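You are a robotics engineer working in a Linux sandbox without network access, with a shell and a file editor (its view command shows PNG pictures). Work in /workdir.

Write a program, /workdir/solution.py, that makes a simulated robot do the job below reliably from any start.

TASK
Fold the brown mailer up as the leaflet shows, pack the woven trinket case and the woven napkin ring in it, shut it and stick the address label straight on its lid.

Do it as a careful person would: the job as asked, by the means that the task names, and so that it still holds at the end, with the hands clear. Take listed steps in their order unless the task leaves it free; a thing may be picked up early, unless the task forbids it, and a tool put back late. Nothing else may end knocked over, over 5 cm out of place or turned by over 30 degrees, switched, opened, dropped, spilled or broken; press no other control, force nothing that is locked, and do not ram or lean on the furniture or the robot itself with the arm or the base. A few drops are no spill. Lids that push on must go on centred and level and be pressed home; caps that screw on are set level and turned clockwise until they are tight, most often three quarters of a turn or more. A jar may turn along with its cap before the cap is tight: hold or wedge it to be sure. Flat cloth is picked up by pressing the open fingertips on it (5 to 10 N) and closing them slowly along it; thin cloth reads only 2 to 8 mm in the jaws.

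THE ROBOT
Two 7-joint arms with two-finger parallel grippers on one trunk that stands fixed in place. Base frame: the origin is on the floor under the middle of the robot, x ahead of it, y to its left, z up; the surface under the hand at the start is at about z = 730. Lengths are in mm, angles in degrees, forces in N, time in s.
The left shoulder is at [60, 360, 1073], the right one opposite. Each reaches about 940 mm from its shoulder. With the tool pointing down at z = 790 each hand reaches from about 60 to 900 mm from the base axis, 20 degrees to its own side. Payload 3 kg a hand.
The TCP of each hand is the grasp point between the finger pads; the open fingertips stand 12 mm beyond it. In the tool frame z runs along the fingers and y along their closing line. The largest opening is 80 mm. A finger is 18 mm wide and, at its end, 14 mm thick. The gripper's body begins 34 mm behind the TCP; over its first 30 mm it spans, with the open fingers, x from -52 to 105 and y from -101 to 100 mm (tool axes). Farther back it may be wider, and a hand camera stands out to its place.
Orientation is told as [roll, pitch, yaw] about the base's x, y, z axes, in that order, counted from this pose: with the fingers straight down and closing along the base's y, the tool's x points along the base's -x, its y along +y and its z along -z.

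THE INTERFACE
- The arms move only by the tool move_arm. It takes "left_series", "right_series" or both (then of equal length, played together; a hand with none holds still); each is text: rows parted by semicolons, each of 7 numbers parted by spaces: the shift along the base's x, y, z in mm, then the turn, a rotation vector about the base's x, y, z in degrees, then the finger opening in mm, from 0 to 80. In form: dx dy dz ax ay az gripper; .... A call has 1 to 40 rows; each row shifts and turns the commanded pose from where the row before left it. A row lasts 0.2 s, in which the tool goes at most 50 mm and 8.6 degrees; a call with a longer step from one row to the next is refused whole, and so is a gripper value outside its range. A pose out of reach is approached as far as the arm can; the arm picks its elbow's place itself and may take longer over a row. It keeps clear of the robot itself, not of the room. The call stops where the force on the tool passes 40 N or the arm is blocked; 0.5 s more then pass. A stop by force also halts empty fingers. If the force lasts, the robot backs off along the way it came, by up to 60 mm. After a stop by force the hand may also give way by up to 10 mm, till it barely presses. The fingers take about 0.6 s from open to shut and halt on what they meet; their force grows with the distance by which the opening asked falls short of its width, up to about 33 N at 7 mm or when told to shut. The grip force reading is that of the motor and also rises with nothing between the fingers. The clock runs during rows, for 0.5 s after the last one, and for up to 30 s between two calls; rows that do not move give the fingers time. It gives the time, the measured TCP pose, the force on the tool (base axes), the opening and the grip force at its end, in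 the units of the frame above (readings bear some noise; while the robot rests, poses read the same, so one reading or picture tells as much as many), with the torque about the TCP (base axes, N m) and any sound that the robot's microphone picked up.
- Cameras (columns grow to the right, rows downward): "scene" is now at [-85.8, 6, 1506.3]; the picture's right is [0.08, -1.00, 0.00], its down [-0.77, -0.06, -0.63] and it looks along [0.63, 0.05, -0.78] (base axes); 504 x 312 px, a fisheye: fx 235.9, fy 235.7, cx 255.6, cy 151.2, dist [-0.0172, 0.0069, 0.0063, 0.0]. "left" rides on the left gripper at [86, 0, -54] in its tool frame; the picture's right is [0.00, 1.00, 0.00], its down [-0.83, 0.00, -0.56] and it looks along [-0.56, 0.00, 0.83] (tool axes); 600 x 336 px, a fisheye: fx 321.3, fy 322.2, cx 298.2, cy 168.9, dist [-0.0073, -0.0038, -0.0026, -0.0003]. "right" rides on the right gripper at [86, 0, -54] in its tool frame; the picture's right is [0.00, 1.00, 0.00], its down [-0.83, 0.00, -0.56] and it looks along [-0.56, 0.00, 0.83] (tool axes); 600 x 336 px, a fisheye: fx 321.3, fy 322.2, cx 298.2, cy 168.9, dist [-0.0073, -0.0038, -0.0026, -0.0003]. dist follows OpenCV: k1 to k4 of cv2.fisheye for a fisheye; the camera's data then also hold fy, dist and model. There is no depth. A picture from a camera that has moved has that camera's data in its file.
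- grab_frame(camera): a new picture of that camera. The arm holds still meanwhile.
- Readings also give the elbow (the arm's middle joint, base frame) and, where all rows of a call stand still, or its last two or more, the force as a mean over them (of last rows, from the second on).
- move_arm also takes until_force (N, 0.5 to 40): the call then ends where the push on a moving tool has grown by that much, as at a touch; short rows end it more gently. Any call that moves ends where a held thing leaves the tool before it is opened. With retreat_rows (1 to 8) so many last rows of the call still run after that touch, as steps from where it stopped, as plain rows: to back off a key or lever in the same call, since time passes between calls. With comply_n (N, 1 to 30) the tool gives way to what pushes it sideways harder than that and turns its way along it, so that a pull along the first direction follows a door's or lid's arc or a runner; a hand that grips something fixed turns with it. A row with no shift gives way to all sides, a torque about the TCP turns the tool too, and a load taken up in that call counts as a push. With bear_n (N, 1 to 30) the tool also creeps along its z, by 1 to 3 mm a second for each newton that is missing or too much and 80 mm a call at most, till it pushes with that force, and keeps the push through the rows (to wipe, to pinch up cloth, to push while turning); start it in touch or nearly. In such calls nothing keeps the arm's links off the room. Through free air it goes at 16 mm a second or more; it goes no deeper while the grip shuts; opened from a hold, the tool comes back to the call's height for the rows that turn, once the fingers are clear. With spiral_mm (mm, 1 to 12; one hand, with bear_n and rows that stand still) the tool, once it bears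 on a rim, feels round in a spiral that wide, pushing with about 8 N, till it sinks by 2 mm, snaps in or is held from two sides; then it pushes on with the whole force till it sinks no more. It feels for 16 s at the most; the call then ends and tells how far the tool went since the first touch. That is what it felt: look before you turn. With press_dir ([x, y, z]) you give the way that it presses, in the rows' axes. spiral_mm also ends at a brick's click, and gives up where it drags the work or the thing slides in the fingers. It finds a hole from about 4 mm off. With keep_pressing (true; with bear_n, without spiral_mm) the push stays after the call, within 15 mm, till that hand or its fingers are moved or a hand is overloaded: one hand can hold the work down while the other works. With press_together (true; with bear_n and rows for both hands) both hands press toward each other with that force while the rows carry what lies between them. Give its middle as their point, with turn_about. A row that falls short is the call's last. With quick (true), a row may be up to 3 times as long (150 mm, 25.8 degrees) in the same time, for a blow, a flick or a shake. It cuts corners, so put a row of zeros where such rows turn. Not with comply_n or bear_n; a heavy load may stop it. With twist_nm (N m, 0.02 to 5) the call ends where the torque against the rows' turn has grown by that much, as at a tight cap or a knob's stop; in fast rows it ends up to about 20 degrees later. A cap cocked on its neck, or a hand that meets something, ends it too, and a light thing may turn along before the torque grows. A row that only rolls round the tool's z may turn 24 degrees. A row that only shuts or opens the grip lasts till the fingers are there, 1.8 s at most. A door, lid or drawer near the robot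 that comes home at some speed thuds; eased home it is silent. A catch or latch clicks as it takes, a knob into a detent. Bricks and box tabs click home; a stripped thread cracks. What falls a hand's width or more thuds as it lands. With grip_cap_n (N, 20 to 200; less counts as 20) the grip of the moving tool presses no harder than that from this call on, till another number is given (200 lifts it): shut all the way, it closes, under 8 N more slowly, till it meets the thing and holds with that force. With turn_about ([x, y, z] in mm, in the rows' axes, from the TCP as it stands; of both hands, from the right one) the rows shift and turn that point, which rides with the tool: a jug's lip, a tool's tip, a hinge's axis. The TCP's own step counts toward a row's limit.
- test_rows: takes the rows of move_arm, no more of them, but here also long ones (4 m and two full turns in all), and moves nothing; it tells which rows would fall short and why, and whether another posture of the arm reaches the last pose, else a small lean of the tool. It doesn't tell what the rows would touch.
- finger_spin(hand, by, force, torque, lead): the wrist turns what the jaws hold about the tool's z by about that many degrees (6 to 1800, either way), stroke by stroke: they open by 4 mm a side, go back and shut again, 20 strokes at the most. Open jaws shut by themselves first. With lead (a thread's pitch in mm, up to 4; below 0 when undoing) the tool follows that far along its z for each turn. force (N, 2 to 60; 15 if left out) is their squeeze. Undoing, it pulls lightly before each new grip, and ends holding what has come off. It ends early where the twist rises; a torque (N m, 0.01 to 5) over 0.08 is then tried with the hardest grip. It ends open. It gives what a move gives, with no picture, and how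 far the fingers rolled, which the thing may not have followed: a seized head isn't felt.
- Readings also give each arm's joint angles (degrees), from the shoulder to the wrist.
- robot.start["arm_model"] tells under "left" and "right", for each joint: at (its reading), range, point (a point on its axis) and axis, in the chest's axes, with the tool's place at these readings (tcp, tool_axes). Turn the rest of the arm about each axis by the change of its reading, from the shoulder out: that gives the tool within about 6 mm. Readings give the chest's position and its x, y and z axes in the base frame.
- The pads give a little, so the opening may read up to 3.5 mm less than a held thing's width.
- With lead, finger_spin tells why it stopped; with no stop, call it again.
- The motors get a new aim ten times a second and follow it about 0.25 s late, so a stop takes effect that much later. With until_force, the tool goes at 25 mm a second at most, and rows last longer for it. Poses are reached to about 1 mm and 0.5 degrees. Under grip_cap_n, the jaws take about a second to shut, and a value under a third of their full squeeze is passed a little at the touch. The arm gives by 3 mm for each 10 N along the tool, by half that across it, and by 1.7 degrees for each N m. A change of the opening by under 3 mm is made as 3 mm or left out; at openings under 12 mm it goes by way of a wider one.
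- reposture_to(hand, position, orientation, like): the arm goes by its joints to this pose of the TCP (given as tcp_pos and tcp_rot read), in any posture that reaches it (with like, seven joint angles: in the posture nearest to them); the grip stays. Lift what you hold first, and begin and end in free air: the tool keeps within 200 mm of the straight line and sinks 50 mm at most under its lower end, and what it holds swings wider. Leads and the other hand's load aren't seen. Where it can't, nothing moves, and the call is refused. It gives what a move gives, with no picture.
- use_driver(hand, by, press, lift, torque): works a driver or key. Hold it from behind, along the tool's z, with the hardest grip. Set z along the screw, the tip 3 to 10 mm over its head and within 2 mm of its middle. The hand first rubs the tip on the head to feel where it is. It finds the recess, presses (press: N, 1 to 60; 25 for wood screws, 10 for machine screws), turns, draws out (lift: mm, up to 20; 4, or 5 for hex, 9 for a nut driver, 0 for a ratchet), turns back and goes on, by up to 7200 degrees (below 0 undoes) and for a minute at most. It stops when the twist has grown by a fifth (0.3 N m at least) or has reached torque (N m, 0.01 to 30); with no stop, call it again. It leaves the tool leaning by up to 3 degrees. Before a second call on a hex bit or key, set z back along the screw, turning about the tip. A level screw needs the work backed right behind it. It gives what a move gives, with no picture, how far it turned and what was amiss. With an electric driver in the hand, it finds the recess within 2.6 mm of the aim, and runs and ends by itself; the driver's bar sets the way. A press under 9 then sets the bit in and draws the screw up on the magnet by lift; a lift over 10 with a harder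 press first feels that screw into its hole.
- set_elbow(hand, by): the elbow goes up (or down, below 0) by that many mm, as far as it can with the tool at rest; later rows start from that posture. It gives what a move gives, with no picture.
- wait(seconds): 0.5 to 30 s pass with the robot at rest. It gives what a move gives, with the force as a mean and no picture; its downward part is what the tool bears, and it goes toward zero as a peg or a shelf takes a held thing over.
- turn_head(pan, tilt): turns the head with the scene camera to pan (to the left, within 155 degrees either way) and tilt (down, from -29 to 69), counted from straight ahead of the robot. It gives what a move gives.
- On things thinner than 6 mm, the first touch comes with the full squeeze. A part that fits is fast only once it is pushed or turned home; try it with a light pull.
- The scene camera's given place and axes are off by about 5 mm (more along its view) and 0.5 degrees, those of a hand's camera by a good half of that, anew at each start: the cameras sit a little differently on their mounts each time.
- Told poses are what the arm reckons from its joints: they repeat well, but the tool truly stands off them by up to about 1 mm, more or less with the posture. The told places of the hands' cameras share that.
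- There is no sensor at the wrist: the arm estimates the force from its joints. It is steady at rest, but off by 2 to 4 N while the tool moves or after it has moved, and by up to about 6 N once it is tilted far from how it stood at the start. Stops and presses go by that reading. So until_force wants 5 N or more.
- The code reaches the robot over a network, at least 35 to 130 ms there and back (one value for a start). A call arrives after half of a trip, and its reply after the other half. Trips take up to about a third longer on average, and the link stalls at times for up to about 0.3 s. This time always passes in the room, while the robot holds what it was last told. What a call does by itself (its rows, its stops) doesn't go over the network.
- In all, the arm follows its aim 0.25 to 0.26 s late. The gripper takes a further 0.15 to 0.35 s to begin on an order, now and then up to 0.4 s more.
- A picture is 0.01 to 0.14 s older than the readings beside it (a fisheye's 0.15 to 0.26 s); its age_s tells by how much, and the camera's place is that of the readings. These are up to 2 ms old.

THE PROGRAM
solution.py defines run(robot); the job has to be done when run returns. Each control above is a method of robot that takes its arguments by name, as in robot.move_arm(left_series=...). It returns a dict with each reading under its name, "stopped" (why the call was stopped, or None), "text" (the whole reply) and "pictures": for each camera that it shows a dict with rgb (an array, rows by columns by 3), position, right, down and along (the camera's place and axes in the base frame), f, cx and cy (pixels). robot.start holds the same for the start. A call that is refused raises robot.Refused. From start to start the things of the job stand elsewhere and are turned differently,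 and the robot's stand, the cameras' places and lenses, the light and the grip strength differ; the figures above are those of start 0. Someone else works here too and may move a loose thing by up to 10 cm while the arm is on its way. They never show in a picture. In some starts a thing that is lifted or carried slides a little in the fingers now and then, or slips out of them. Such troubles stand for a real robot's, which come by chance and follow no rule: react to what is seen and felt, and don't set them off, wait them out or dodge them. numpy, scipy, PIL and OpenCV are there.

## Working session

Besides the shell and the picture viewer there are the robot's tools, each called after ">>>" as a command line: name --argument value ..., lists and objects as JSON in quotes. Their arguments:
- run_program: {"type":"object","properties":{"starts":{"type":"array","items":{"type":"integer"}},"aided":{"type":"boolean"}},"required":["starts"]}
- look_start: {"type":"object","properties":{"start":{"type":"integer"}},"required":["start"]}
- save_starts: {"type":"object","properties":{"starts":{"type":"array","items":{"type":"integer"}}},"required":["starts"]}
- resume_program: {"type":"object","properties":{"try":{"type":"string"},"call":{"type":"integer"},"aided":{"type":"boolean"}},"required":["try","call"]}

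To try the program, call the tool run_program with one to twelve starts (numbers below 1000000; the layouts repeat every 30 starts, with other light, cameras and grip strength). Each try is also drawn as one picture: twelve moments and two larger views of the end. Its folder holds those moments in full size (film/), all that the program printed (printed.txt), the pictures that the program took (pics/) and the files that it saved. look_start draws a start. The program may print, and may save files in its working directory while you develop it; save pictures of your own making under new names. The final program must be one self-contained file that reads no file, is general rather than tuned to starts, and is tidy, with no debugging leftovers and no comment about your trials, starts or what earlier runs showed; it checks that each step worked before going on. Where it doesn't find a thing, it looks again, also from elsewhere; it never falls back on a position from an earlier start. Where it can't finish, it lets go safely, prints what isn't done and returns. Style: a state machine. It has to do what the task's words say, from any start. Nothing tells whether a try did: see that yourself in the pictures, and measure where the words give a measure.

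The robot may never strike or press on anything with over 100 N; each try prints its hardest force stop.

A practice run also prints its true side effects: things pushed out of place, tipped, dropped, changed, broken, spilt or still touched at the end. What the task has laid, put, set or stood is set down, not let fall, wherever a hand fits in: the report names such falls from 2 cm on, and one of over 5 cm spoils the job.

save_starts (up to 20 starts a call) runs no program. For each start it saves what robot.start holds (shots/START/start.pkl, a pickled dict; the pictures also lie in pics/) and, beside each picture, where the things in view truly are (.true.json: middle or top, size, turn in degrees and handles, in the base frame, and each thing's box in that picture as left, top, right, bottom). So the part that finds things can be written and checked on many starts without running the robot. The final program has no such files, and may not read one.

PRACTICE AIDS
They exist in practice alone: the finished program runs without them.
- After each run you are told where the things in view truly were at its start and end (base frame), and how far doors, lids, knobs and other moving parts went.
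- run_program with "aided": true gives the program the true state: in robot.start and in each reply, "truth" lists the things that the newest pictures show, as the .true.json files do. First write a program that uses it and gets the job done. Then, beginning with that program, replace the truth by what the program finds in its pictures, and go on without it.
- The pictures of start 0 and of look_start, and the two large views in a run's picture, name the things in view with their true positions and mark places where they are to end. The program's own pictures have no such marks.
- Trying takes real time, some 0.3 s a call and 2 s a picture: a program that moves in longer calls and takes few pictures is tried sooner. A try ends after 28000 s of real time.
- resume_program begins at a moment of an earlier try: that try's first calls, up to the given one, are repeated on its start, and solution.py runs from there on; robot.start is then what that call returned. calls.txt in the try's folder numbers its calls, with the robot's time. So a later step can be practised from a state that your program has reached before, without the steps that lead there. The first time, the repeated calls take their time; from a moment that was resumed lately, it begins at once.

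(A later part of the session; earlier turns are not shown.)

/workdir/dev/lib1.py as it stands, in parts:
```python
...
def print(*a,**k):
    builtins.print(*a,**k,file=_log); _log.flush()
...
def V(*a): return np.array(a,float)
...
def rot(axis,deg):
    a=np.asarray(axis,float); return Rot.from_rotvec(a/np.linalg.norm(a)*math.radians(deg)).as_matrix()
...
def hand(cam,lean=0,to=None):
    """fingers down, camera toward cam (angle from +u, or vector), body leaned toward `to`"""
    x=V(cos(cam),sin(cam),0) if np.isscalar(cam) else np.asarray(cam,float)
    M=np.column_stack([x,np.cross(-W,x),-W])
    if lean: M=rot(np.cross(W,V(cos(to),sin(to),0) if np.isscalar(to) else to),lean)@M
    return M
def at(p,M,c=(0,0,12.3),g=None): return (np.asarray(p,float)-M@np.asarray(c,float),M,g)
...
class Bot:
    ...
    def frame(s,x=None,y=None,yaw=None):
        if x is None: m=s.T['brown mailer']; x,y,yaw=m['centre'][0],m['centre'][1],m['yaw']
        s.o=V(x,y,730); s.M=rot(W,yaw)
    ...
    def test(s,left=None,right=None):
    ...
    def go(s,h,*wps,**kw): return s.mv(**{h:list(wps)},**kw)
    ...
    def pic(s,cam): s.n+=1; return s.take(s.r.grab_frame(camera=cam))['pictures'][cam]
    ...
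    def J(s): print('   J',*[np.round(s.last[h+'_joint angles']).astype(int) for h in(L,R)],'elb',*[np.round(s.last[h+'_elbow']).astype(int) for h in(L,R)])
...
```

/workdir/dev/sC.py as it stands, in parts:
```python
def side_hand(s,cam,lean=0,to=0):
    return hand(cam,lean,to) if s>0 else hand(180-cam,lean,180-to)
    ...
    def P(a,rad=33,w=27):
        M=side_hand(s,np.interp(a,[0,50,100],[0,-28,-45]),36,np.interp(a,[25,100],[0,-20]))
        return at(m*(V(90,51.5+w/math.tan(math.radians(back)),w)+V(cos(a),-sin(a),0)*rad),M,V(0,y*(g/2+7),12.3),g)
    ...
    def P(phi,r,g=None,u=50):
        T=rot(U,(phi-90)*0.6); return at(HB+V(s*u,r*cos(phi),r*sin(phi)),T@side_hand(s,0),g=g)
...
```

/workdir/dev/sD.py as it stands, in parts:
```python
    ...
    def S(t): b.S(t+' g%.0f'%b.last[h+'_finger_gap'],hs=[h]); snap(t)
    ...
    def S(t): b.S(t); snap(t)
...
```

>>> resume_program --try "054_start0" --call 137 --aided true

```text
start 0: the program ran to its end; ended at 307 s after 11 calls; force stops 0; side effects: none; picture: runs/055_start0/film.png
truly, at the start (base frame, mm): brown mailer middle [410.0, -30.0, 731.0], turned -84.0 degrees; woven trinket case middle [421.0, 275.0, 741.0], turned -167.0 degrees; brown mailer inside top [414.0, -30.0, 733.0], turned -84.0 degrees; woven napkin ring middle [534.0, 216.0, 740.0], turned 26.0 degrees; address label middle [689.0, -242.0, 805.0], turned -92.0 degrees; label feeder middle [732.0, -243.0, 767.0], turned -92.0 degrees; brown mailer right lid wing middle [578.0, -116.0, 731.0], turned to 0.0 degrees (shut 90.0, open 0.0); brown mailer right back ear middle [499.0, -134.0, 731.0], turned to 0.0 degrees (shut 90.0, open 0.0); brown mailer right inner wall middle [429.0, -214.0, 731.0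], turned to -0.0 degrees (shut 90.0, open 0.0); brown mailer right wall top middle [425.0, -183.0, 731.0], turned to -0.0 degrees (shut 90.0, open 0.0); brown mailer right outer wall middle [422.0, -152.0, 731.0], turned to -0.0 degrees (shut 90.0, open 0.0); brown mailer lid middle [567.0, -14.0, 731.0], turned to -0.0 degrees (shut 90.0, open 0.0); brown mailer tuck flap middle [642.0, -6.0, 731.0], turned to -0.0 degrees (shut 90.0, open 0.0); brown mailer back wall middle [489.0, -22.0, 731.0], turned to -0.0 degrees (shut 90.0, open 0.0); brown mailer right front ear middle [343.0, -150.0, 731.0], turned to -0.0 degrees (shut 90.0, open 0.0); brown mailer left lid wing middle [557.0, 88.0, 731.0], turned to 0.0 degrees (shut 90.0, open 0.0)
truly, at the end (base frame, mm): brown mailer middle [491.0, -33.0, 731.0], turned -88.0 degrees; woven trinket case middle [421.0, 275.0, 741.0], turned -167.0 degrees; brown mailer inside top [495.0, -33.0, 733.0], turned -88.0 degrees; woven napkin ring middle [520.0, 206.0, 740.0], turned 21.0 degrees; address label middle [689.0, -242.0, 805.0], turned -92.0 degrees; label feeder middle [732.0, -243.0, 767.0], turned -92.0 degrees; brown mailer right wall top middle [493.0, -123.0, 788.0], turned to 91.2 degrees (shut 90.0, open 0.0); brown mailer right outer wall middle [493.0, -126.0, 760.0], turned to 89.5 degrees (shut 90.0, open 0.0); brown mailer right lid wing middle [494.0, -115.0, 765.0], turned to 88.9 degrees (shut 90.0, open 0.0); brown mailer right inner wall middle [493.0, -119.0, 761.0], turned to 88.1 degrees (shut 90.0, open 0.0); brown mailer lid middle [491.0, -33.0, 786.0], turned to 91.5 degrees (shut 90.0, open 0.0); brown mailer back wall middle [542.0, -31.0, 760.0], turned to 91.2 degrees (shut 90.0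, open 0.0); brown mailer tuck flap middle [442.0, -34.0, 759.0], turned to 88.0 degrees (shut 90.0, open 0.0); brown mailer front wall middle [439.0, -34.0, 760.0], turned to 89.3 degrees (shut 90.0, open 0.0); brown mailer left wall top middle [488.0, 57.0, 789.0], turned to 87.6 degrees (shut 90.0, open 0.0); brown mailer left back ear middle [517.0, 58.0, 758.0], turned to 89.4 degrees (shut 90.0, open 0.0)
truly, parts that move: brown mailer right lid wing turns from 90 (shut) to 0 (open) degrees: 0 at the start, 0 to 172 on the way, 88.9 at the end; brown mailer right back ear turns from 90 (shut) to 0 (open) degrees: 0 at the start, 0 to 0 on the way, 0 at the end; brown mailer right inner wall turns from 90 (shut) to 0 (open) degrees: -0 at the start, -0 to 88.1 on the way, 88.1 at the end; brown mailer right wall top turns from 90 (shut) to 0 (open) degrees: -0 at the start, -0 to 91.4 on the way, 91.2 at the end; brown mailer right outer wall turns from 90 (shut) to 0 (open) degrees: -0 at the start, -0 to 89.5 on the way, 89.5 at the end; brown mailer lid turns from 90 (shut) to 0 (open) degrees: -0 at the start, -0 to 91.5 on the way, 91.5 at the end; brown mailer tuck flap turns from 90 (shut) to 0 (open) degrees: -0 at the start, -0 to 117.4 on the way, 88 at the end; brown mailer back wall turns from 90 (shut) to 0 (open) degrees: -0 at the start, -0 to 91.3 on the way, 91.2 at the end
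```

```bash
cd /workdir; ./dev/L 420; ls runs/055_start0/pics; cat dev/mont.py
```

```text
19:20:01
== 055_start0
{'name': 'address label', 'centre': [689.0, -242.0, 805.0], 'size': [60.0, 80.0, 0.0], 'yaw': -92.0, 'tilt': 0, 'foot_top_z': [805.0, 806.0]} {'name': 'label feeder', 'centre': [732.0, -243.0, 767.0], 'size': [120.0, 118.0, 75.0], 'yaw': -92.0, 'tilt': 0, 'foot_top_z': [730.0, 805.0]}
184_right.json
184_right.png
186_right.json
186_right.png
188_right.json
188_right.png
190_right.json
190_right.png
192_scene.json
192_scene.png
import sys,cv2,numpy as np,glob,os
# usage: mont.py out scale cols files...
def mont(out,files,scale=1.0,cols=2,flip=True):
    ims=[]
    for f in files:
        im=cv2.imread(f)
        if flip and 'scene' not in f and 'film' not in f: im=im[::-1,::-1].copy()
        im=cv2.resize(im,None,fx=scale,fy=scale,interpolation=cv2.INTER_CUBIC if scale>1 else cv2.INTER_AREA)
        cv2.putText(im,os.path.basename(f)[:-4],(3,14),0,0.5,(0,255,255),1)
        ims.append(im)
    H=max(i.shape[0] for i in ims);W=max(i.shape[1] for i in ims)
    ims=[np.pad(i,((0,H-i.shape[0]),(0,W-i.shape[1]),(0,0))) for i in ims]
    while len(ims)%cols: ims.append(ims[0]*0)
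    cv2.imwrite(out,np.vstack([np.hstack(ims[r:r+cols]) for r in range(0,len(ims),cols)]))
if __name__=='__main__': mont(sys.argv[1],sys.argv[4:],float(sys.argv[2]),int(sys.argv[3]))
```

```bash
cd /workdir; python3 dev/mont.py pics/a.png 1.2 2 runs/055_start0/pics/18{4,6,8}_right.png runs/055_start0/pics/190_right.png
```

```text
(no output)
```

View /workdir/pics/a.png

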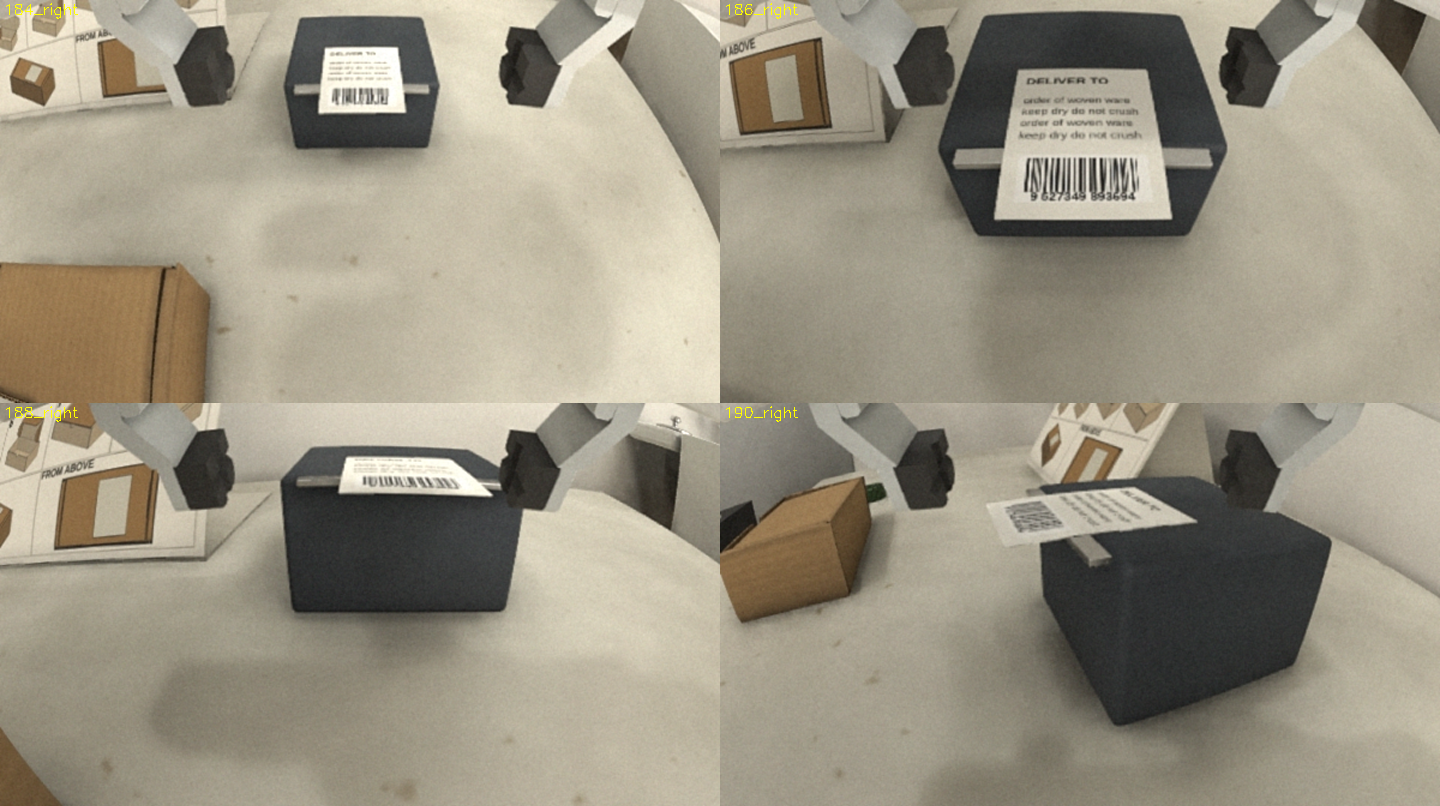

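```bash
cd /workdir/dev; cat > sE.py <<'EOF'
def LS(b,t,cam=None):
    if cam: b.pic(cam)
    m=b.T.get('address label',{}); b.S(t); print('    label',m.get('centre'),m.get('yaw'),m.get('tilt'),m.get('size'),m.get('foot_top_z'),'address label' in b.fresh,'gap',b.last['right_finger_gap'],b.extra)
def picklabel(b,h,s,lam=48):
    M=rot(U,lam)@side_hand(s,0); P=lambda v,z,g=None:at((0,v,z),M,g=g)
    w=[P(-90,150,40),P(-50,95),P(-32,80),P(-22,77)]
    print(b.test(**{h:w}))
    b.go(h,*w[:2]); b.J(); b.go(h,*w[2:],step=10); LS(b,'astride',h)
    b.go(h,P(-22,77,0)); LS(b,'pinch',h)
    b.go(h,P(-22,82),P(-20,92),P(-14,108),step=4); LS(b,'peel',h)
    b.go(h,P(-5,125),P(0,160),step=8); LS(b,'up',h)
EOF
cat > e50.py <<'EOF'
def main(b):
    b.frame(689,-242,-92)
    b.go(L,(V(-330,-150,260),hand(180)))
    b.go(R,(V(0,-150,250),side_hand(1,0),40))
    picklabel(b,R,1)
    b.frame(491,-33,-88)
    M=rot(U,48)@side_hand(1,0)
    b.go(R,at((25,-22,150),M)); b.J()
    b.go(L,(V(-90,10,150),side_hand(-1,0,50,0),80)); LS(b,'over',L); b.pic(R)
EOF
cat lib1.py sB.py sC.py sD.py sE.py e50.py > ../solution.py
```

```text
(no output)
```

>>> resume_program --try "054_start0" --call 137 --aided true

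```text
start 0: the program ran to its end; ended at 310 s after 16 calls; force stops 0; side effects: order label is still touched; picture: runs/056_start0/film.png
truly, at the start (base frame, mm): brown mailer middle [410.0, -30.0, 731.0], turned -84.0 degrees; woven trinket case middle [421.0, 275.0, 741.0], turned -167.0 degrees; brown mailer inside top [414.0, -30.0, 733.0], turned -84.0 degrees; woven napkin ring middle [534.0, 216.0, 740.0], turned 26.0 degrees; address label middle [689.0, -242.0, 805.0], turned -92.0 degrees; label feeder middle [732.0, -243.0, 767.0], turned -92.0 degrees; brown mailer right lid wing middle [578.0, -116.0, 731.0], turned to 0.0 degrees (shut 90.0, open 0.0); brown mailer right back ear middle [499.0, -134.0, 731.0], turned to 0.0 degrees (shut 90.0, open 0.0); brown mailer right inner wall middle [429.0, -214.0, 731.0], turned to -0.0 degrees (shut 90.0, open 0.0); brown mailer right wall top middle [425.0, -183.0, 731.0], turned to -0.0 degrees (shut 90.0, open 0.0); brown mailer right outer wall middle [422.0, -152.0, 731.0], turned to -0.0 degrees (shut 90.0, open 0.0); brown mailer lid middle [567.0, -14.0, 731.0], turned to -0.0 degrees (shut 90.0, open 0.0); brown mailer tuck flap middle [642.0, -6.0, 731.0], turned to -0.0 degrees (shut 90.0, open 0.0); brown mailer back wall middle [489.0, -22.0, 731.0], turned to -0.0 degrees (shut 90.0, open 0.0); brown mailer right front ear middle [343.0, -150.0, 731.0], turned to -0.0 degrees (shut 90.0, open 0.0); brown mailer left lid wing middle [557.0, 88.0, 731.0], turned to 0.0 degrees (shut 90.0, open 0.0)
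truly, at the end (base frame, mm): brown mailer middle [491.0, -33.0, 731.0], turned -88.0 degrees; woven trinket case middle [421.0, 275.0, 741.0], turned -167.0 degrees; woven napkin ring middle [520.0, 206.0, 740.0], turned 21.0 degrees; address label middle [489.0, -58.0, 860.0], turned -88.0 degrees; brown mailer left wall top middle [488.0, 57.0, 789.0], turned to 87.6 degrees (shut 90.0, open 0.0); brown mailer lid middle [491.0, -33.0, 786.0], turned to 91.5 degrees (shut 90.0, open 0.0); brown mailer left lid wing middle [490.0, 49.0, 766.0], turned to 90.8 degrees (shut 90.0, open 0.0); brown mailer left inner wall middle [489.0, 54.0, 761.0], turned to 91.7 degrees (shut 90.0, open 0.0); brown mailer left outer wall middle [488.0, 61.0, 760.0], turned to 89.5 degrees (shut 90.0, open 0.0); brown mailer right wall top middle [493.0, -123.0, 788.0], turned to 91.2 degrees (shut 90.0, open 0.0); brown mailer front wall middle [439.0, -34.0, 760.0], turned to 89.3 degrees (shut 90.0, open 0.0); brown mailer tuck flap middle [442.0, -34.0, 759.0], turned to 88.0 degrees (shut 90.0, open 0.0); brown mailer right lid wing middle [494.0, -115.0, 765.0], turned to 88.9 degrees (shut 90.0, open 0.0); brown mailer right front ear middle [464.0, -124.0, 759.0], turned to 89.4 degrees (shut 90.0, open 0.0); brown mailer right inner wall middle [493.0, -119.0, 761.0], turned to 88.1 degrees (shut 90.0, open 0.0); brown mailer right outer wall middle [493.0, -126.0, 760.0], turned to 89.5 degrees (shut 90.0, open 0.0)
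truly, parts that move: brown mailer right lid wing turns from 90 (shut) to 0 (open) degrees: 0 at the start, 0 to 88.9 on the way, 88.9 at the end; brown mailer right back ear turns from 90 (shut) to 0 (open) degrees: 0 at the start, 0 to 0 on the way, 0 at the end; brown mailer right inner wall turns from 90 (shut) to 0 (open) degrees: -0 at the start, -0 to 88.1 on the way, 88.1 at the end; brown mailer right wall top turns from 90 (shut) to 0 (open) degrees: -0 at the start, -0 to 91.2 on the way, 91.2 at the end; brown mailer right outer wall turns from 90 (shut) to 0 (open) degrees: -0 at the start, -0 to 89.5 on the way, 89.5 at the end; brown mailer lid turns from 90 (shut) to 0 (open) degrees: -0 at the start, -0 to 91.5 on the way, 91.5 at the end; brown mailer tuck flap turns from 90 (shut) to 0 (open) degrees: -0 at the start, -0 to 88 on the way, 88 at the end; brown mailer back wall turns from 90 (shut) to 0 (open) degrees: -0 at the start, -0 to 91.2 on the way, 91.2 at the end
```

```bash
cd /workdir; ./dev/L 320; python3 dev/mont.py pics/a.png 0.9 3 runs/056_start0/pics/*.png
```

```text
19:22:25
== 056_start0
ok
   J [-15  10  45 122  -9  51 -57] [ -13   28   23  126 -144   25   55] elb [ 184  333 1374] [ 276 -377 1318]
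5 t300 astride l[-329.9 -150.3  259.9] F[0 2 0] r[  0.5 -31.1  85.3] F[ 2 -2  3] | 491 -33 731 -88 0  back=91 front=89 Lwing=91 lid=92 tuck=88
    label [689.0, -242.0, 805.0] -92.0 0 [60.0, 80.0, 0.0] [805.0, 806.0] True gap 40.0 ['taken']
7 t301 pinch l[-329.8 -150.7  260.2] F[-1  2 -1] r[ -0.5 -32.6  93.1] F[ 3 -7 19] | 491 -33 731 -88 0  back=91 front=89 Lwing=91 lid=92 tuck=88
    label [693.0, -241.0, 814.0] -92.0 0 [60.0, 80.0, 0.0] [805.0, 823.0] True gap 0.4 ['taken']
9 t303 peel l[-329.8 -150.2  259.9] F[-1  2  0] r[ -0.9 -23.2 117.2] F[ 2 -2 -1] | 491 -33 731 -88 0  back=91 front=89 Lwing=91 lid=92 tuck=88
    label [699.0, -241.0, 826.0] -92.0 30 [60.0, 80.0, 0.0] [805.0, 847.0] True gap 0.4 ['taken']
11 t306 up l[-329.8 -150.1  259.8] F[-1  2 -1] r[ -0.7  -9.2 168.2] F[ 2 -2  1] | 491 -33 731 -88 0  back=91 Lwing=91 lid=92 tuck=88
    label [708.0, -242.0, 869.0] -92.0 46 [60.0, 80.0, 0.0] [841.0, 898.0] True gap 0.4 ['taken']
   J [-15  10  45 122  -9  51 -57] [   6    9   34  144 -113   34   50] elb [ 184  333 1374] [ 174 -302 1374]
14 t310 over l[-89.5  10.  149.7] F[-2  0 -1] r[ 24.4 -30.8 158.4] F[2 0 2] | 491 -33 731 -88 0 (old) back=91 front=89 Lwing=91 lid=92
    label [489.0, -57.0, 860.0] -88.0 47 [60.0, 80.0, 0.0] [831.0, 888.0] True gap 0.4 ['taken']
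```

View /workdir/pics/a.png

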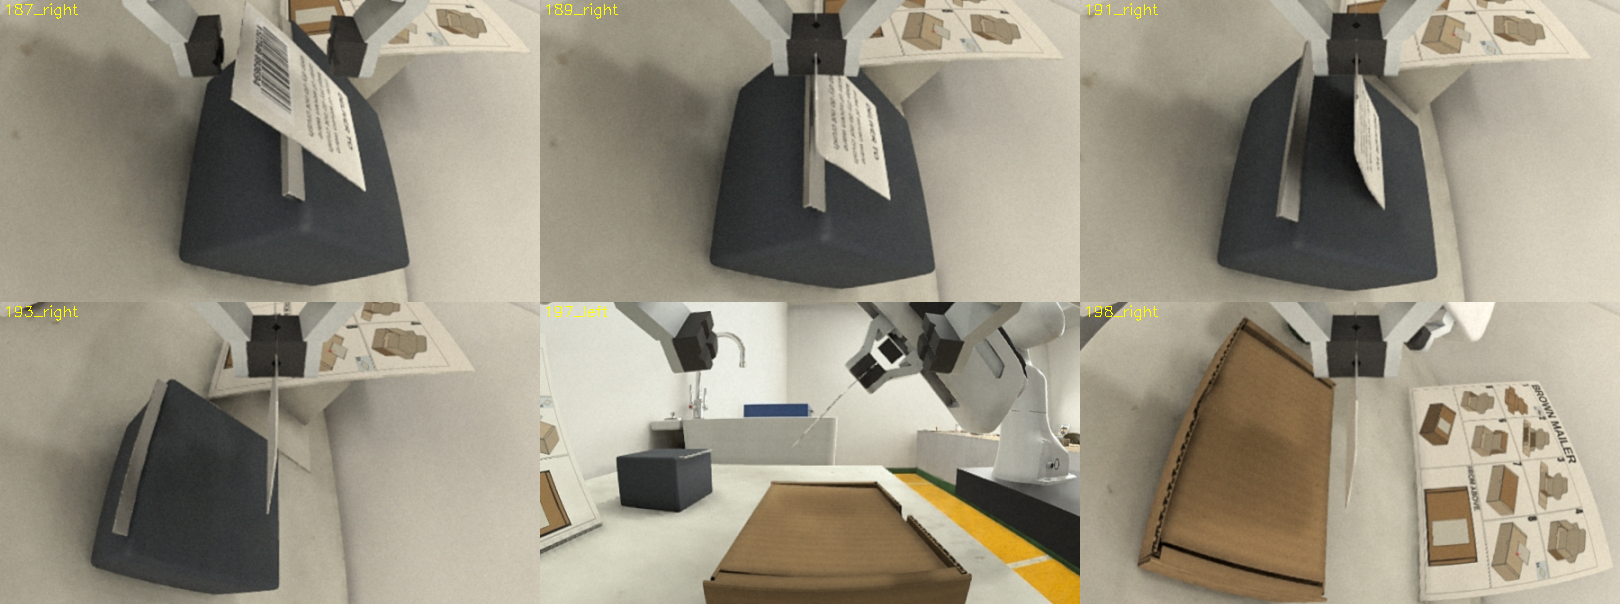

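```bash
cd /workdir; ls; ls dev; cat dev/lib1.py
```

```text
dev
pics
runs
shots
solution.py
start0
summ.py
L
X.pkl
cam.py
e1.py
e10.py
e11.py
e12.py
e13.py
e14.py
e15.py
e16.py
e17.py
e18.py
e19.py
e2.py
e20.py
e21.py
e22.py
e23.py
e24.py
e25.py
e26.py
e27.py
e28.py
e29.py
e3.py
e30.py
e31.py
e32.py
e33.py
e34.py
e35.py
e36.py
e37.py
e38.py
e39.py
e4.py
e40.py
e41.py
e42.py
e43.py
e44.py
e45.py
e46.py
e47.py
e48.py
e49.py
e5.py
e50.py
e6.py
e7.py
e8.py
e9.py
fit2.py
fitarm.py
ikt.py
kin.py
lib0.py
lib1.py
mont.py
o1
o2
r1.py
sB.py
sC.py
sD.py
sE.py
sim.py
t1.py
t2.py
t3.py
t4.py
t5.py
t6.py
t7.py
import numpy as np, cv2, math, json, pickle, time, builtins, os, sys
from scipy.spatial.transform import Rotation as Rot
_log=open('log.txt','w') if 'runs' in os.getcwd() else sys.stdout
def print(*a,**k):
    builtins.print(*a,**k,file=_log); _log.flush()
np.set_printoptions(precision=1,suppress=True)
L,R='left','right'
R0=np.diag([-1.,1.,-1.])
def V(*a): return np.array(a,float)
def rpy(r=0,p=0,y=0): return Rot.from_euler('xyz',[r,p,y],degrees=True).as_matrix()@R0
def rot(axis,deg):
    a=np.asarray(axis,float); return Rot.from_rotvec(a/np.linalg.norm(a)*math.radians(deg)).as_matrix()
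def sin(d): return math.sin(math.radians(d))
def cos(d): return math.cos(math.radians(d))
U,Vv,W=np.eye(3)
def hand(cam,lean=0,to=None):
    """fingers down, camera toward cam (angle from +u, or vector), body leaned toward `to`"""
    x=V(cos(cam),sin(cam),0) if np.isscalar(cam) else np.asarray(cam,float)
    M=np.column_stack([x,np.cross(-W,x),-W])
    if lean: M=rot(np.cross(W,V(cos(to),sin(to),0) if np.isscalar(to) else to),lean)@M
    return M
def at(p,M,c=(0,0,12.3),g=None): return (np.asarray(p,float)-M@np.asarray(c,float),M,g)
def low(M): return V(-9*np.sign(round(M[2,0],3)),0,12.3)
SHT={'brown mailer ':'','right ':'R','left ':'L',' wall':'','wall ':'','lid wing':'wing','tuck flap':'tuck',' ear':'Ear'}
def short(n):
    for a,c in SHT.items(): n=n.replace(a,c)
    return n
class Abort(Exception): pass
class Bot:
    strict=True
    def __init__(s,robot):
        s.r=robot; s.last=robot.start; s.p={};s.R={};s.g={}; s.T={}; s.fresh=set(); s.n=0
        for h in(L,R): s.sync(h); s.g[h]=min(80,max(0,s.last[h+'_finger_gap']))
        s.take(s.last); s.M=np.eye(3); s.o=V(0,0,730)
    def take(s,rep):
        s.last={**s.last,**rep}; s.fresh=set()
        for t in rep.get('truth') or []: s.T[t['name']]=t; s.fresh.add(t['name'])
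        s.extra=[l for l in rep['text'].split('\n') if not l.startswith(('clock','left_','right_','chest','head pan','stops so far','left joints allow','right joints allow'))]
        return rep
    def frame(s,x=None,y=None,yaw=None):
        if x is None: m=s.T['brown mailer']; x,y,yaw=m['centre'][0],m['centre'][1],m['yaw']
        s.o=V(x,y,730); s.M=rot(W,yaw)
    def sync(s,h): s.p[h]=np.array(s.last[h+'_tcp_pos'],float); s.R[h]=rpy(*s.last[h+'_tcp_rot'])
    def pos(s,h): return s.M.T@(np.array(s.last[h+'_tcp_pos'],float)-s.o)
    def cmd(s,h): return s.M.T@(s.p[h]-s.o)
    def ori(s,h): return s.M.T@s.R[h]
    def force(s,h): return s.M.T@np.array(s.last[h+'_wrist_force'],float)
    def ang(s,n):
        for k,t in s.T.items():
            if short(k)==n: return t['now']
    def path(s,h,wps,step,ang):
        out=[];p,M,g=s.p[h],s.R[h],s.g[h]
        for w in wps:
            w=tuple(w)+(None,)*(3-len(w))
            p1=p if w[0] is None else s.o+s.M@np.array(w[0],float); M1=M if w[1] is None else s.M@w[1]; g=g if w[2] is None else w[2]
            rv=Rot.from_matrix(M1@M.T).as_rotvec()
            n=max(1,int(math.ceil(max(np.linalg.norm(p1-p)/step,np.degrees(np.linalg.norm(rv))/ang)-1e-6)))
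            for i in range(1,n+1): out.append((p+(p1-p)*i/n,Rot.from_rotvec(rv*i/n).as_matrix()@M,g))
            p,M=p1,M1
        return out
    def mv(s,left=None,right=None,step=45,ang=8,**kw):
        paths={h:s.path(h,w,step,ang) for h,w in((L,left),(R,right)) if w}
        n=max(len(v) for v in paths.values())
        paths={h:v+[v[-1]]*(n-len(v)) for h,v in paths.items()}
        for k in range(0,n,40):
            args={}
            for h,v in paths.items():
                rows=[]
                for p,M,g in v[k:k+40]:
                    d=p-s.p[h]; a=Rot.from_matrix(M@s.R[h].T).as_rotvec(degrees=True)
                    rows.append(' '.join('%.3f'%x for x in [*d,*a,g])); s.p[h],s.R[h],s.g[h]=p,M,g
                args[h+'_series']='; '.join(rows)
            s.take(s.r.move_arm(**args,**kw)); s.n+=1
            if s.extra and not(kw.get('until_force') and s.last['stopped'] and 'limit' not in s.last['stopped']): print('   !!',[l[:230] for l in s.extra],*[np.array(s.last[h+'_joint angles']) for h in paths])
            reset=any('measured one' in l or 'out of reach' in l for l in s.extra)
            if kw.get('bear_n') and not s.last['stopped']:
                for h in paths: s.sync(h)
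            elif s.last['stopped'] and not kw.get('until_force'):
                for h in(L,R): s.sync(h)
            elif reset or s.last['stopped']:
                for h in paths: s.sync(h)
            for h in paths:
                e=np.linalg.norm(s.cmd(h)-s.pos(h))
                if e>13 and not kw.get('bear_n'): print('   !! off',h,s.cmd(h),s.pos(h),s.last[h+'_joint angles'])
            if s.strict and (any('out of reach' in l for l in s.extra) or 'limit' in (s.last['stopped'] or '')): s.S('ABORT'); raise Abort()
            if s.last['stopped']: break
        return s.last
    def test(s,left=None,right=None):
        paths={h:s.path(h,w,3000,60) for h,w in((L,left),(R,right)) if w}; n=max(len(v) for v in paths.values()); args={}
        for h,v in paths.items():
            p,M=s.p[h],s.R[h]; r=[]
            for q,N,g in v+[v[-1]]*(n-len(v)):
                r.append(' '.join('%.3f'%x for x in [*(q-p),*Rot.from_matrix(N@M.T).as_rotvec(degrees=True),g])); p,M=q,N
            args[h+'_series']='; '.join(r)
        t=s.r.test_rows(**args)['text']
        return 'ok' if t.startswith('every') else t.replace(' hand would fall short','').replace('the arm would meet','meets').replace(' (1 is at the shoulder)','')[:110]
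    def go(s,h,*wps,**kw): return s.mv(**{h:list(wps)},**kw)
    def by(s,h,d,**kw): return s.go(h,(s.cmd(h)+np.asarray(d,float),),**kw)
    def bear(s,h,n,rows=6,**kw):
        s.go(h,*[(None,)]*rows,bear_n=n,keep_pressing=True,**kw)
    def off(s,h,d=(0,0,25)):
        s.by(h,d); s.sync(h)
    def pic(s,cam): s.n+=1; return s.take(s.r.grab_frame(camera=cam))['pictures'][cam]
    def wait(s,t): s.n+=1; return s.take(s.r.wait(seconds=t))
    def S(s,tag='',hs=(L,R),th=1.5):
        m=s.T.get('brown mailer')
        print('%d t%.0f'%(s.n,s.last['clock']),tag,*['%s%s F%s'%(h[0],s.pos(h),np.round(s.force(h)).astype(int)) for h in hs],'|',*([*[int(x) for x in m['centre']],int(m['yaw']),m['tilt'],'' if 'brown mailer' in s.fresh else '(old)'] if m else []),' '.join('%s=%.0f'%(short(n),t['now']) if abs(t['now'])>8 else '%s=%.1f'%(short(n),t['now']) for n,t in sorted(s.T.items()) if 'now' in t and n in s.fresh and abs(t['now'])>th))
    def J(s): print('   J',*[np.round(s.last[h+'_joint angles']).astype(int) for h in(L,R)],'elb',*[np.round(s.last[h+'_elbow']).astype(int) for h in(L,R)])
def run(robot):
    try: main(Bot(robot))
    except Abort: print('aborted')
```

```bash
cd /workdir/dev; cat sB.py sC.py
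```

```text
HB=V(0,51.5,1.4)
def dirn(phi): return V(0,-cos(phi),sin(phi))
def stageB(b,work,u=-68,snap=lambda *a:0):
    G=lambda lean:hand(180,lean,180); Mr=lambda rho,lean=10:rot(U,rho)@G(lean)
    MH=hand(72,26,50); ph=V(40,101,2.8)
    b.mv([at((u,-120,120),Mr(18,-8),g=80)],[at(ph+V(100,0,150),hand(0),g=0),at(ph+V(0,0,60),MH,low(MH))])
    def push(phi,r):
        lean=np.interp(phi,[20,75],[-8,8]); return at(HB+V(u,0,0)+dirn(phi)*r,Mr(18,lean),V(0,-40,12.3)+G(lean).T@W*14)
    b.mv([push(0,170)],[at(ph+V(0,0,8),MH,low(MH))],step=25)
    b.go(R,at(ph-V(0,0,3),MH,low(MH)),until_force=6); b.bear(R,18); b.S('held'); b.J(); snap('held')
    b.go(L,push(0,153),until_force=5,step=3); b.S('touch')
    b.go(L,*[push(p,158) for p in(0,2,4,6,9,12,16,20,25,30)],*[push(p,159) for p in range(35,76,5)]); b.S('70'); snap('70')
    grip=lambda phi,rho,r=130:at(HB+V(u,0,0)+dirn(phi)*103+dirn(90-rho)*(r-103),Mr(rho))
    b.go(L,grip(90,0),step=10,ang=5); b.S('90'); b.J(); snap('90')
    b.go(L,(None,None,0)); b.S('pinch'); print(b.last['left_finger_gap']); snap('pinch')
    b.off(R,(0,15,20)); b.go(R,at((100,170,60),MH),at((280,100,170),hand(30,10,20)))
    b.go(L,*[grip(p,90-p,129) for p in(95,100,105,110,115,120,125,130,135,139,143)]); b.S('140'); snap('140')
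    b.wait(6); b.S('hold')
    b.go(L,*[grip(p,90-p,130) for p in range(140,94,-5)],grip(90,0,132),grip(82,8,133)); b.S('82')
    b.frame(*work)
    b.go(L,grip(82,8,133),step=20); b.S('moved'); b.J()
    b.go(L,grip(77,13,130),*[grip(p,p/5.5,128.5) for p in range(70,-1,-5)]); b.S('flat'); b.J(); snap('flat')
def side_hand(s,cam,lean=0,to=0):
    return hand(cam,lean,to) if s>0 else hand(180-cam,lean,180-to)
def fing(M,d,g,z=12.3,y=7):
    """point of the finger that lies toward d"""
    return V(0,np.sign(M[:,1]@np.asarray(d,float))*(g/2+y),z)
def frontear(b,h,s,snap,top=120):
    m=V(s,1,1); M=side_hand(s,0,20,0); c=fing(M,Vv,80)
    P=lambda a,r=32,w=26:at(m*V(90+r*cos(a),-51.5+r*sin(a),w),M,c)
    b.go(h,at(m*V(150,-85,110),M,c,80),at(m*V(124,-82,26),M,c)); snap('fe0')
    b.go(h,*[P(a) for a in range(-40,41,20)],*[P(a) for a in np.linspace(60,top,4)],P(127),P(134),step=10); b.S('fe132')
    b.wait(5)
    b.go(h,*[P(a) for a in(100,80,60)],at(m*V(135,-25,30),M,c),step=15); b.S('out'); snap('out')
def backear(b,h,s,snap,back=77,g=36):
    m=V(s,1,1); y=np.sign(side_hand(s,0)[1,1])
    def P(a,rad=33,w=27):
        M=side_hand(s,np.interp(a,[0,50,100],[0,-28,-45]),36,np.interp(a,[25,100],[0,-20]))
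        return at(m*(V(90,51.5+w/math.tan(math.radians(back)),w)+V(cos(a),-sin(a),0)*rad),M,V(0,y*(g/2+7),12.3),g)
    p=P(-30,42); d=m*V(45,0,10)
    b.go(h,(p[0]+d,p[1],g)); snap('be')
    b.go(h,p,P(-15,36),*[P(e) for e in range(0,101,15)],P(100),step=10); b.S('be100'); snap('be100')
    M=side_hand(s,-80,12,-50); Q=lambda u,v,w=27:at(m*V(u,v,w),M,g=0)
    b.go(h,P(70),P(40),(P(40)[0]+m*V(45,0,10),),Q(165,20,32)); b.S('turn'); snap('turn')
    b.go(h,Q(140,20),Q(105,18),step=12); b.S('q0'); snap('q0')
    for q in((88,22),(80,28),(75,34),(73,39)):
        b.go(h,Q(*q),step=6); b.S('q'); snap('q')
    b.wait(5); b.S('held')
    b.go(h,Q(85,24),Q(105,18),Q(150,18),step=20); b.S('out'); snap('out')
def takeover(b,h,s,snap,v0,u=70):
    o=L if h==R else R; M=side_hand(s,0,10,0); P=lambda u,w,g=None:(V(s*u,v0,w),M,g)
    b.go(h,P(130,120,40),P(u+10,95)); b.go(h,P(u,39),step=20); b.go(h,(None,None,0)); b.by(h,(0,0,-2.5)); b.S('pinch %.1f'%b.last[h+'_finger_gap'])
    b.go(o,(None,None,40)); b.by(o,(-s*12,0,70)); b.S('free')
def palmhold(b,h,s,snap,v0,u=83):
    o=L if h==R else R; M=rot(U,-4)@side_hand(s,0,4,0)
    P=lambda v,w,g=None,u=u:(V(s*u,v0+v,w),M,g)
    b.go(h,P(0,120,46,150),P(16,100),P(16,40)); b.S('above'); snap('above')
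    b.go(h,P(16,29),P(8,28.5),P(0,27.5),step=3); b.S('drag')
    b.go(h,P(0,37,41),P(13,37),P(13,28),step=4); b.S('press')
    b.go(h,P(7,26.7),P(0,24.5),step=3); b.S('drag')
    b.go(h,(None,None,0)); b.S('pinch %.1f'%b.last[h+'_finger_gap']); snap('pinch')
    b.go(o,(None,None,40)); b.by(o,(-s*12,0,70)); b.S('free')
def sidewall(b,h,s,snap,v0=-10):
    m=V(s,1,1)
    M=side_hand(s,-90); f=lambda g:fing(M,-s*U,g,y=0)
    b.go(h,at(m*V(235,v0,110),M,f(50),50),at(m*V(230,v0,50),M,f(50)),at(m*V(205,v0,50),M,f(50))); b.S('turned'); snap('turned')
    P=lambda u,w,g=50:at(m*V(u,v0,w),M,f(g),g)
    b.go(h,P(180,55),P(160,70),P(138,86),P(115,95),step=10); b.S('vert'); snap('vert')
    b.go(h,P(95,98),P(75,92),step=8); b.S('r1'); snap('r1')
    b.go(h,P(60,80,70),P(52,64,70),step=8); b.S('r2'); snap('r2')
    b.go(h,P(49,50,70),P(50,35,66),step=5); b.S('r3'); snap('r3')
    b.go(h,P(56,26,56),P(66,22,38),step=5); b.S('r4'); snap('r4')
    b.go(h,P(76,20,22),step=5); b.S('r5'); snap('r5')

def liftflap(b,h,s,snap):
    o=L if h==R else R; m=V(s,1,1); M=side_hand(s,0,25,0); c=V(-9,0,12.3)
    p,N=b.cmd(o),b.ori(o); piv=m*V(-93.3,0,0); v1=-15
    tilt=lambda a:(piv+rot(Vv,-s*a)@(p-piv),rot(Vv,-s*a)@N)
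    b.go(h,at(m*V(250,v1,90),M,c,0))
    b.mv(**{o:[tilt(a) for a in(1.5,3,4.5,6,7.5,9)],h:[at(m*V(230,v1,12),M,c)]},step=15); b.S('lift'); snap('lift')
    b.go(h,at(m*V(203,v1,12),M,c),step=8); b.S('under')
    b.go(o,*[tilt(a) for a in(7.5,6,4.5,3,1.5,0)]); b.S('down'); snap('down')
    b.go(h,*[at(m*V(93.3+r*cos(a),v1,1.4+r*sin(a)),M,c) for a,r in((10,104),(20,100),(35,97),(50,95),(65,95),(78,95),(86,95))],step=10); b.S('up'); snap('up')
    b.go(h,at(m*V(170,v1,105),M,c),at(m*V(220,v1,120),M,c))
HF=V(0,-51.5,1.4)
def hold(s,u=70,w=37,roll=4,lean=10,g=None):
    return (HF+rot(U,roll)@V(s*u,0,w-1.4),rot(U,roll)@side_hand(s,0,lean,0),g)
def takeover(b,h,s,snap,u=70):
    o=L if h==R else R
    b.go(h,hold(s,130,120,g=40),hold(s,u+10,95)); b.go(h,hold(s,u,39),step=20); b.go(h,(None,None,0)); b.by(h,(0,0,-2.5)); b.S('pinch %.1f'%b.last[h+'_finger_gap'])
    b.go(o,(None,None,40)); b.by(o,(-s*12,0,70)); b.S('free')
def pushback(b,h,s,snap):
    def P(phi,r,g=None,u=50):
        T=rot(U,(phi-90)*0.6); return at(HB+V(s*u,r*cos(phi),r*sin(phi)),T@side_hand(s,0),g=g)
    b.go(h,P(80,200,70,190),P(72,235,70,150),P(70,235)); b.go(h,P(70,174),step=25); b.S('astride'); snap('astride')
    b.go(h,*[P(a,174) for a in(80,90,98,104)]); b.S('pushed'); snap('pushed')
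    b.go(h,P(85,174),P(82,235),P(82,235,u=150)); b.S('left')
def clickside(b,h,s,snap):
    M=side_hand(s,-90)
    def P(w,g,u=89.9,v=-10): return at((s*u,v,w),M,g=g)
    n='R' if s>0 else 'L'
    def S(t):
        a=[b.ang(k) for k in(n+'outer',n+'top',n+'inner','back','front')]
        tab=93.3+57*cos(a[0])+6.8*cos(a[0]+a[1])+58.1*cos(sum(a[:3])); z=1.4+57*sin(a[0])+6.8*sin(a[0]+a[1])+58.1*sin(sum(a[:3]))
        print(b.n,t,'gap %.1f %.1f'%(b.last[h+'_finger_gap'],b.last[h+'_grasp_force']),b.pos(h),b.force(h),a,'tab %.1f %.1f'%(tab,z))
        return 'click' in b.last['text']
    b.go(h,*[P(19,0)]*4); S('shut')
    for k in range(4):
        b.go(h,*[P(w,0) for w in(15,11,8,6,6)])
        if S('press'): break
        b.go(h,*[P(6,13)]*6)
        if S('ease'): break
    b.go(h,*[P(6,13)]*4); S('more')
    b.go(h,*[P(19,30)]*4); S('open')
    b.by(h,(0,0,70)); b.S('up')
def clickside(b,h,s,snap,gaps=(9.5,10,9),pre=False):
    M=side_hand(s,-90)
    def P(w,g,u=89.9,v=-10): return at((s*u,v,w),M,g=g)
    n='R' if s>0 else 'L'
    def S(t):
        a=[b.ang(k) for k in(n+'outer',n+'top',n+'inner','back','front')]
        tab=93.3+57*cos(a[0])+6.8*cos(a[0]+a[1])+58.1*cos(sum(a[:3])); z=1.4+57*sin(a[0])+6.8*sin(a[0]+a[1])+58.1*sin(sum(a[:3]))
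        print(b.n,t,'gap %.1f %.1f'%(b.last[h+'_finger_gap'],b.last[h+'_grasp_force']),b.pos(h),b.force(h),a,'tab %.1f %.1f'%(tab,z))
        return 'click' in b.last['text']
    if pre:
        b.go(h,*[P(19,32,86)]*3,P(16,32,86)); S('open')
        b.go(h,*[(None,)]*15,bear_n=28); S('prefold')
        b.go(h,P(20,32,86),P(20,22,87),P(20,22,87)); S('22')
    done=False
    for g in gaps:
        b.go(h,*[P(19,g)]*5,P(16,g)); S('g%.1f'%g)
        for k in range(3):
            b.go(h,*[(None,)]*8,bear_n=28)
            done=S('press')
            if done: break
        if done: break
        b.go(h,P(20,g),P(20,18),P(20,18),P(20,18))
    b.go(h,*[(None,)]*5,bear_n=25); S('more')
    b.go(h,P(19,g),*[P(19,30)]*3); S('open')
    b.by(h,(0,0,70)); b.S('up')
    if not done: raise Abort()
```

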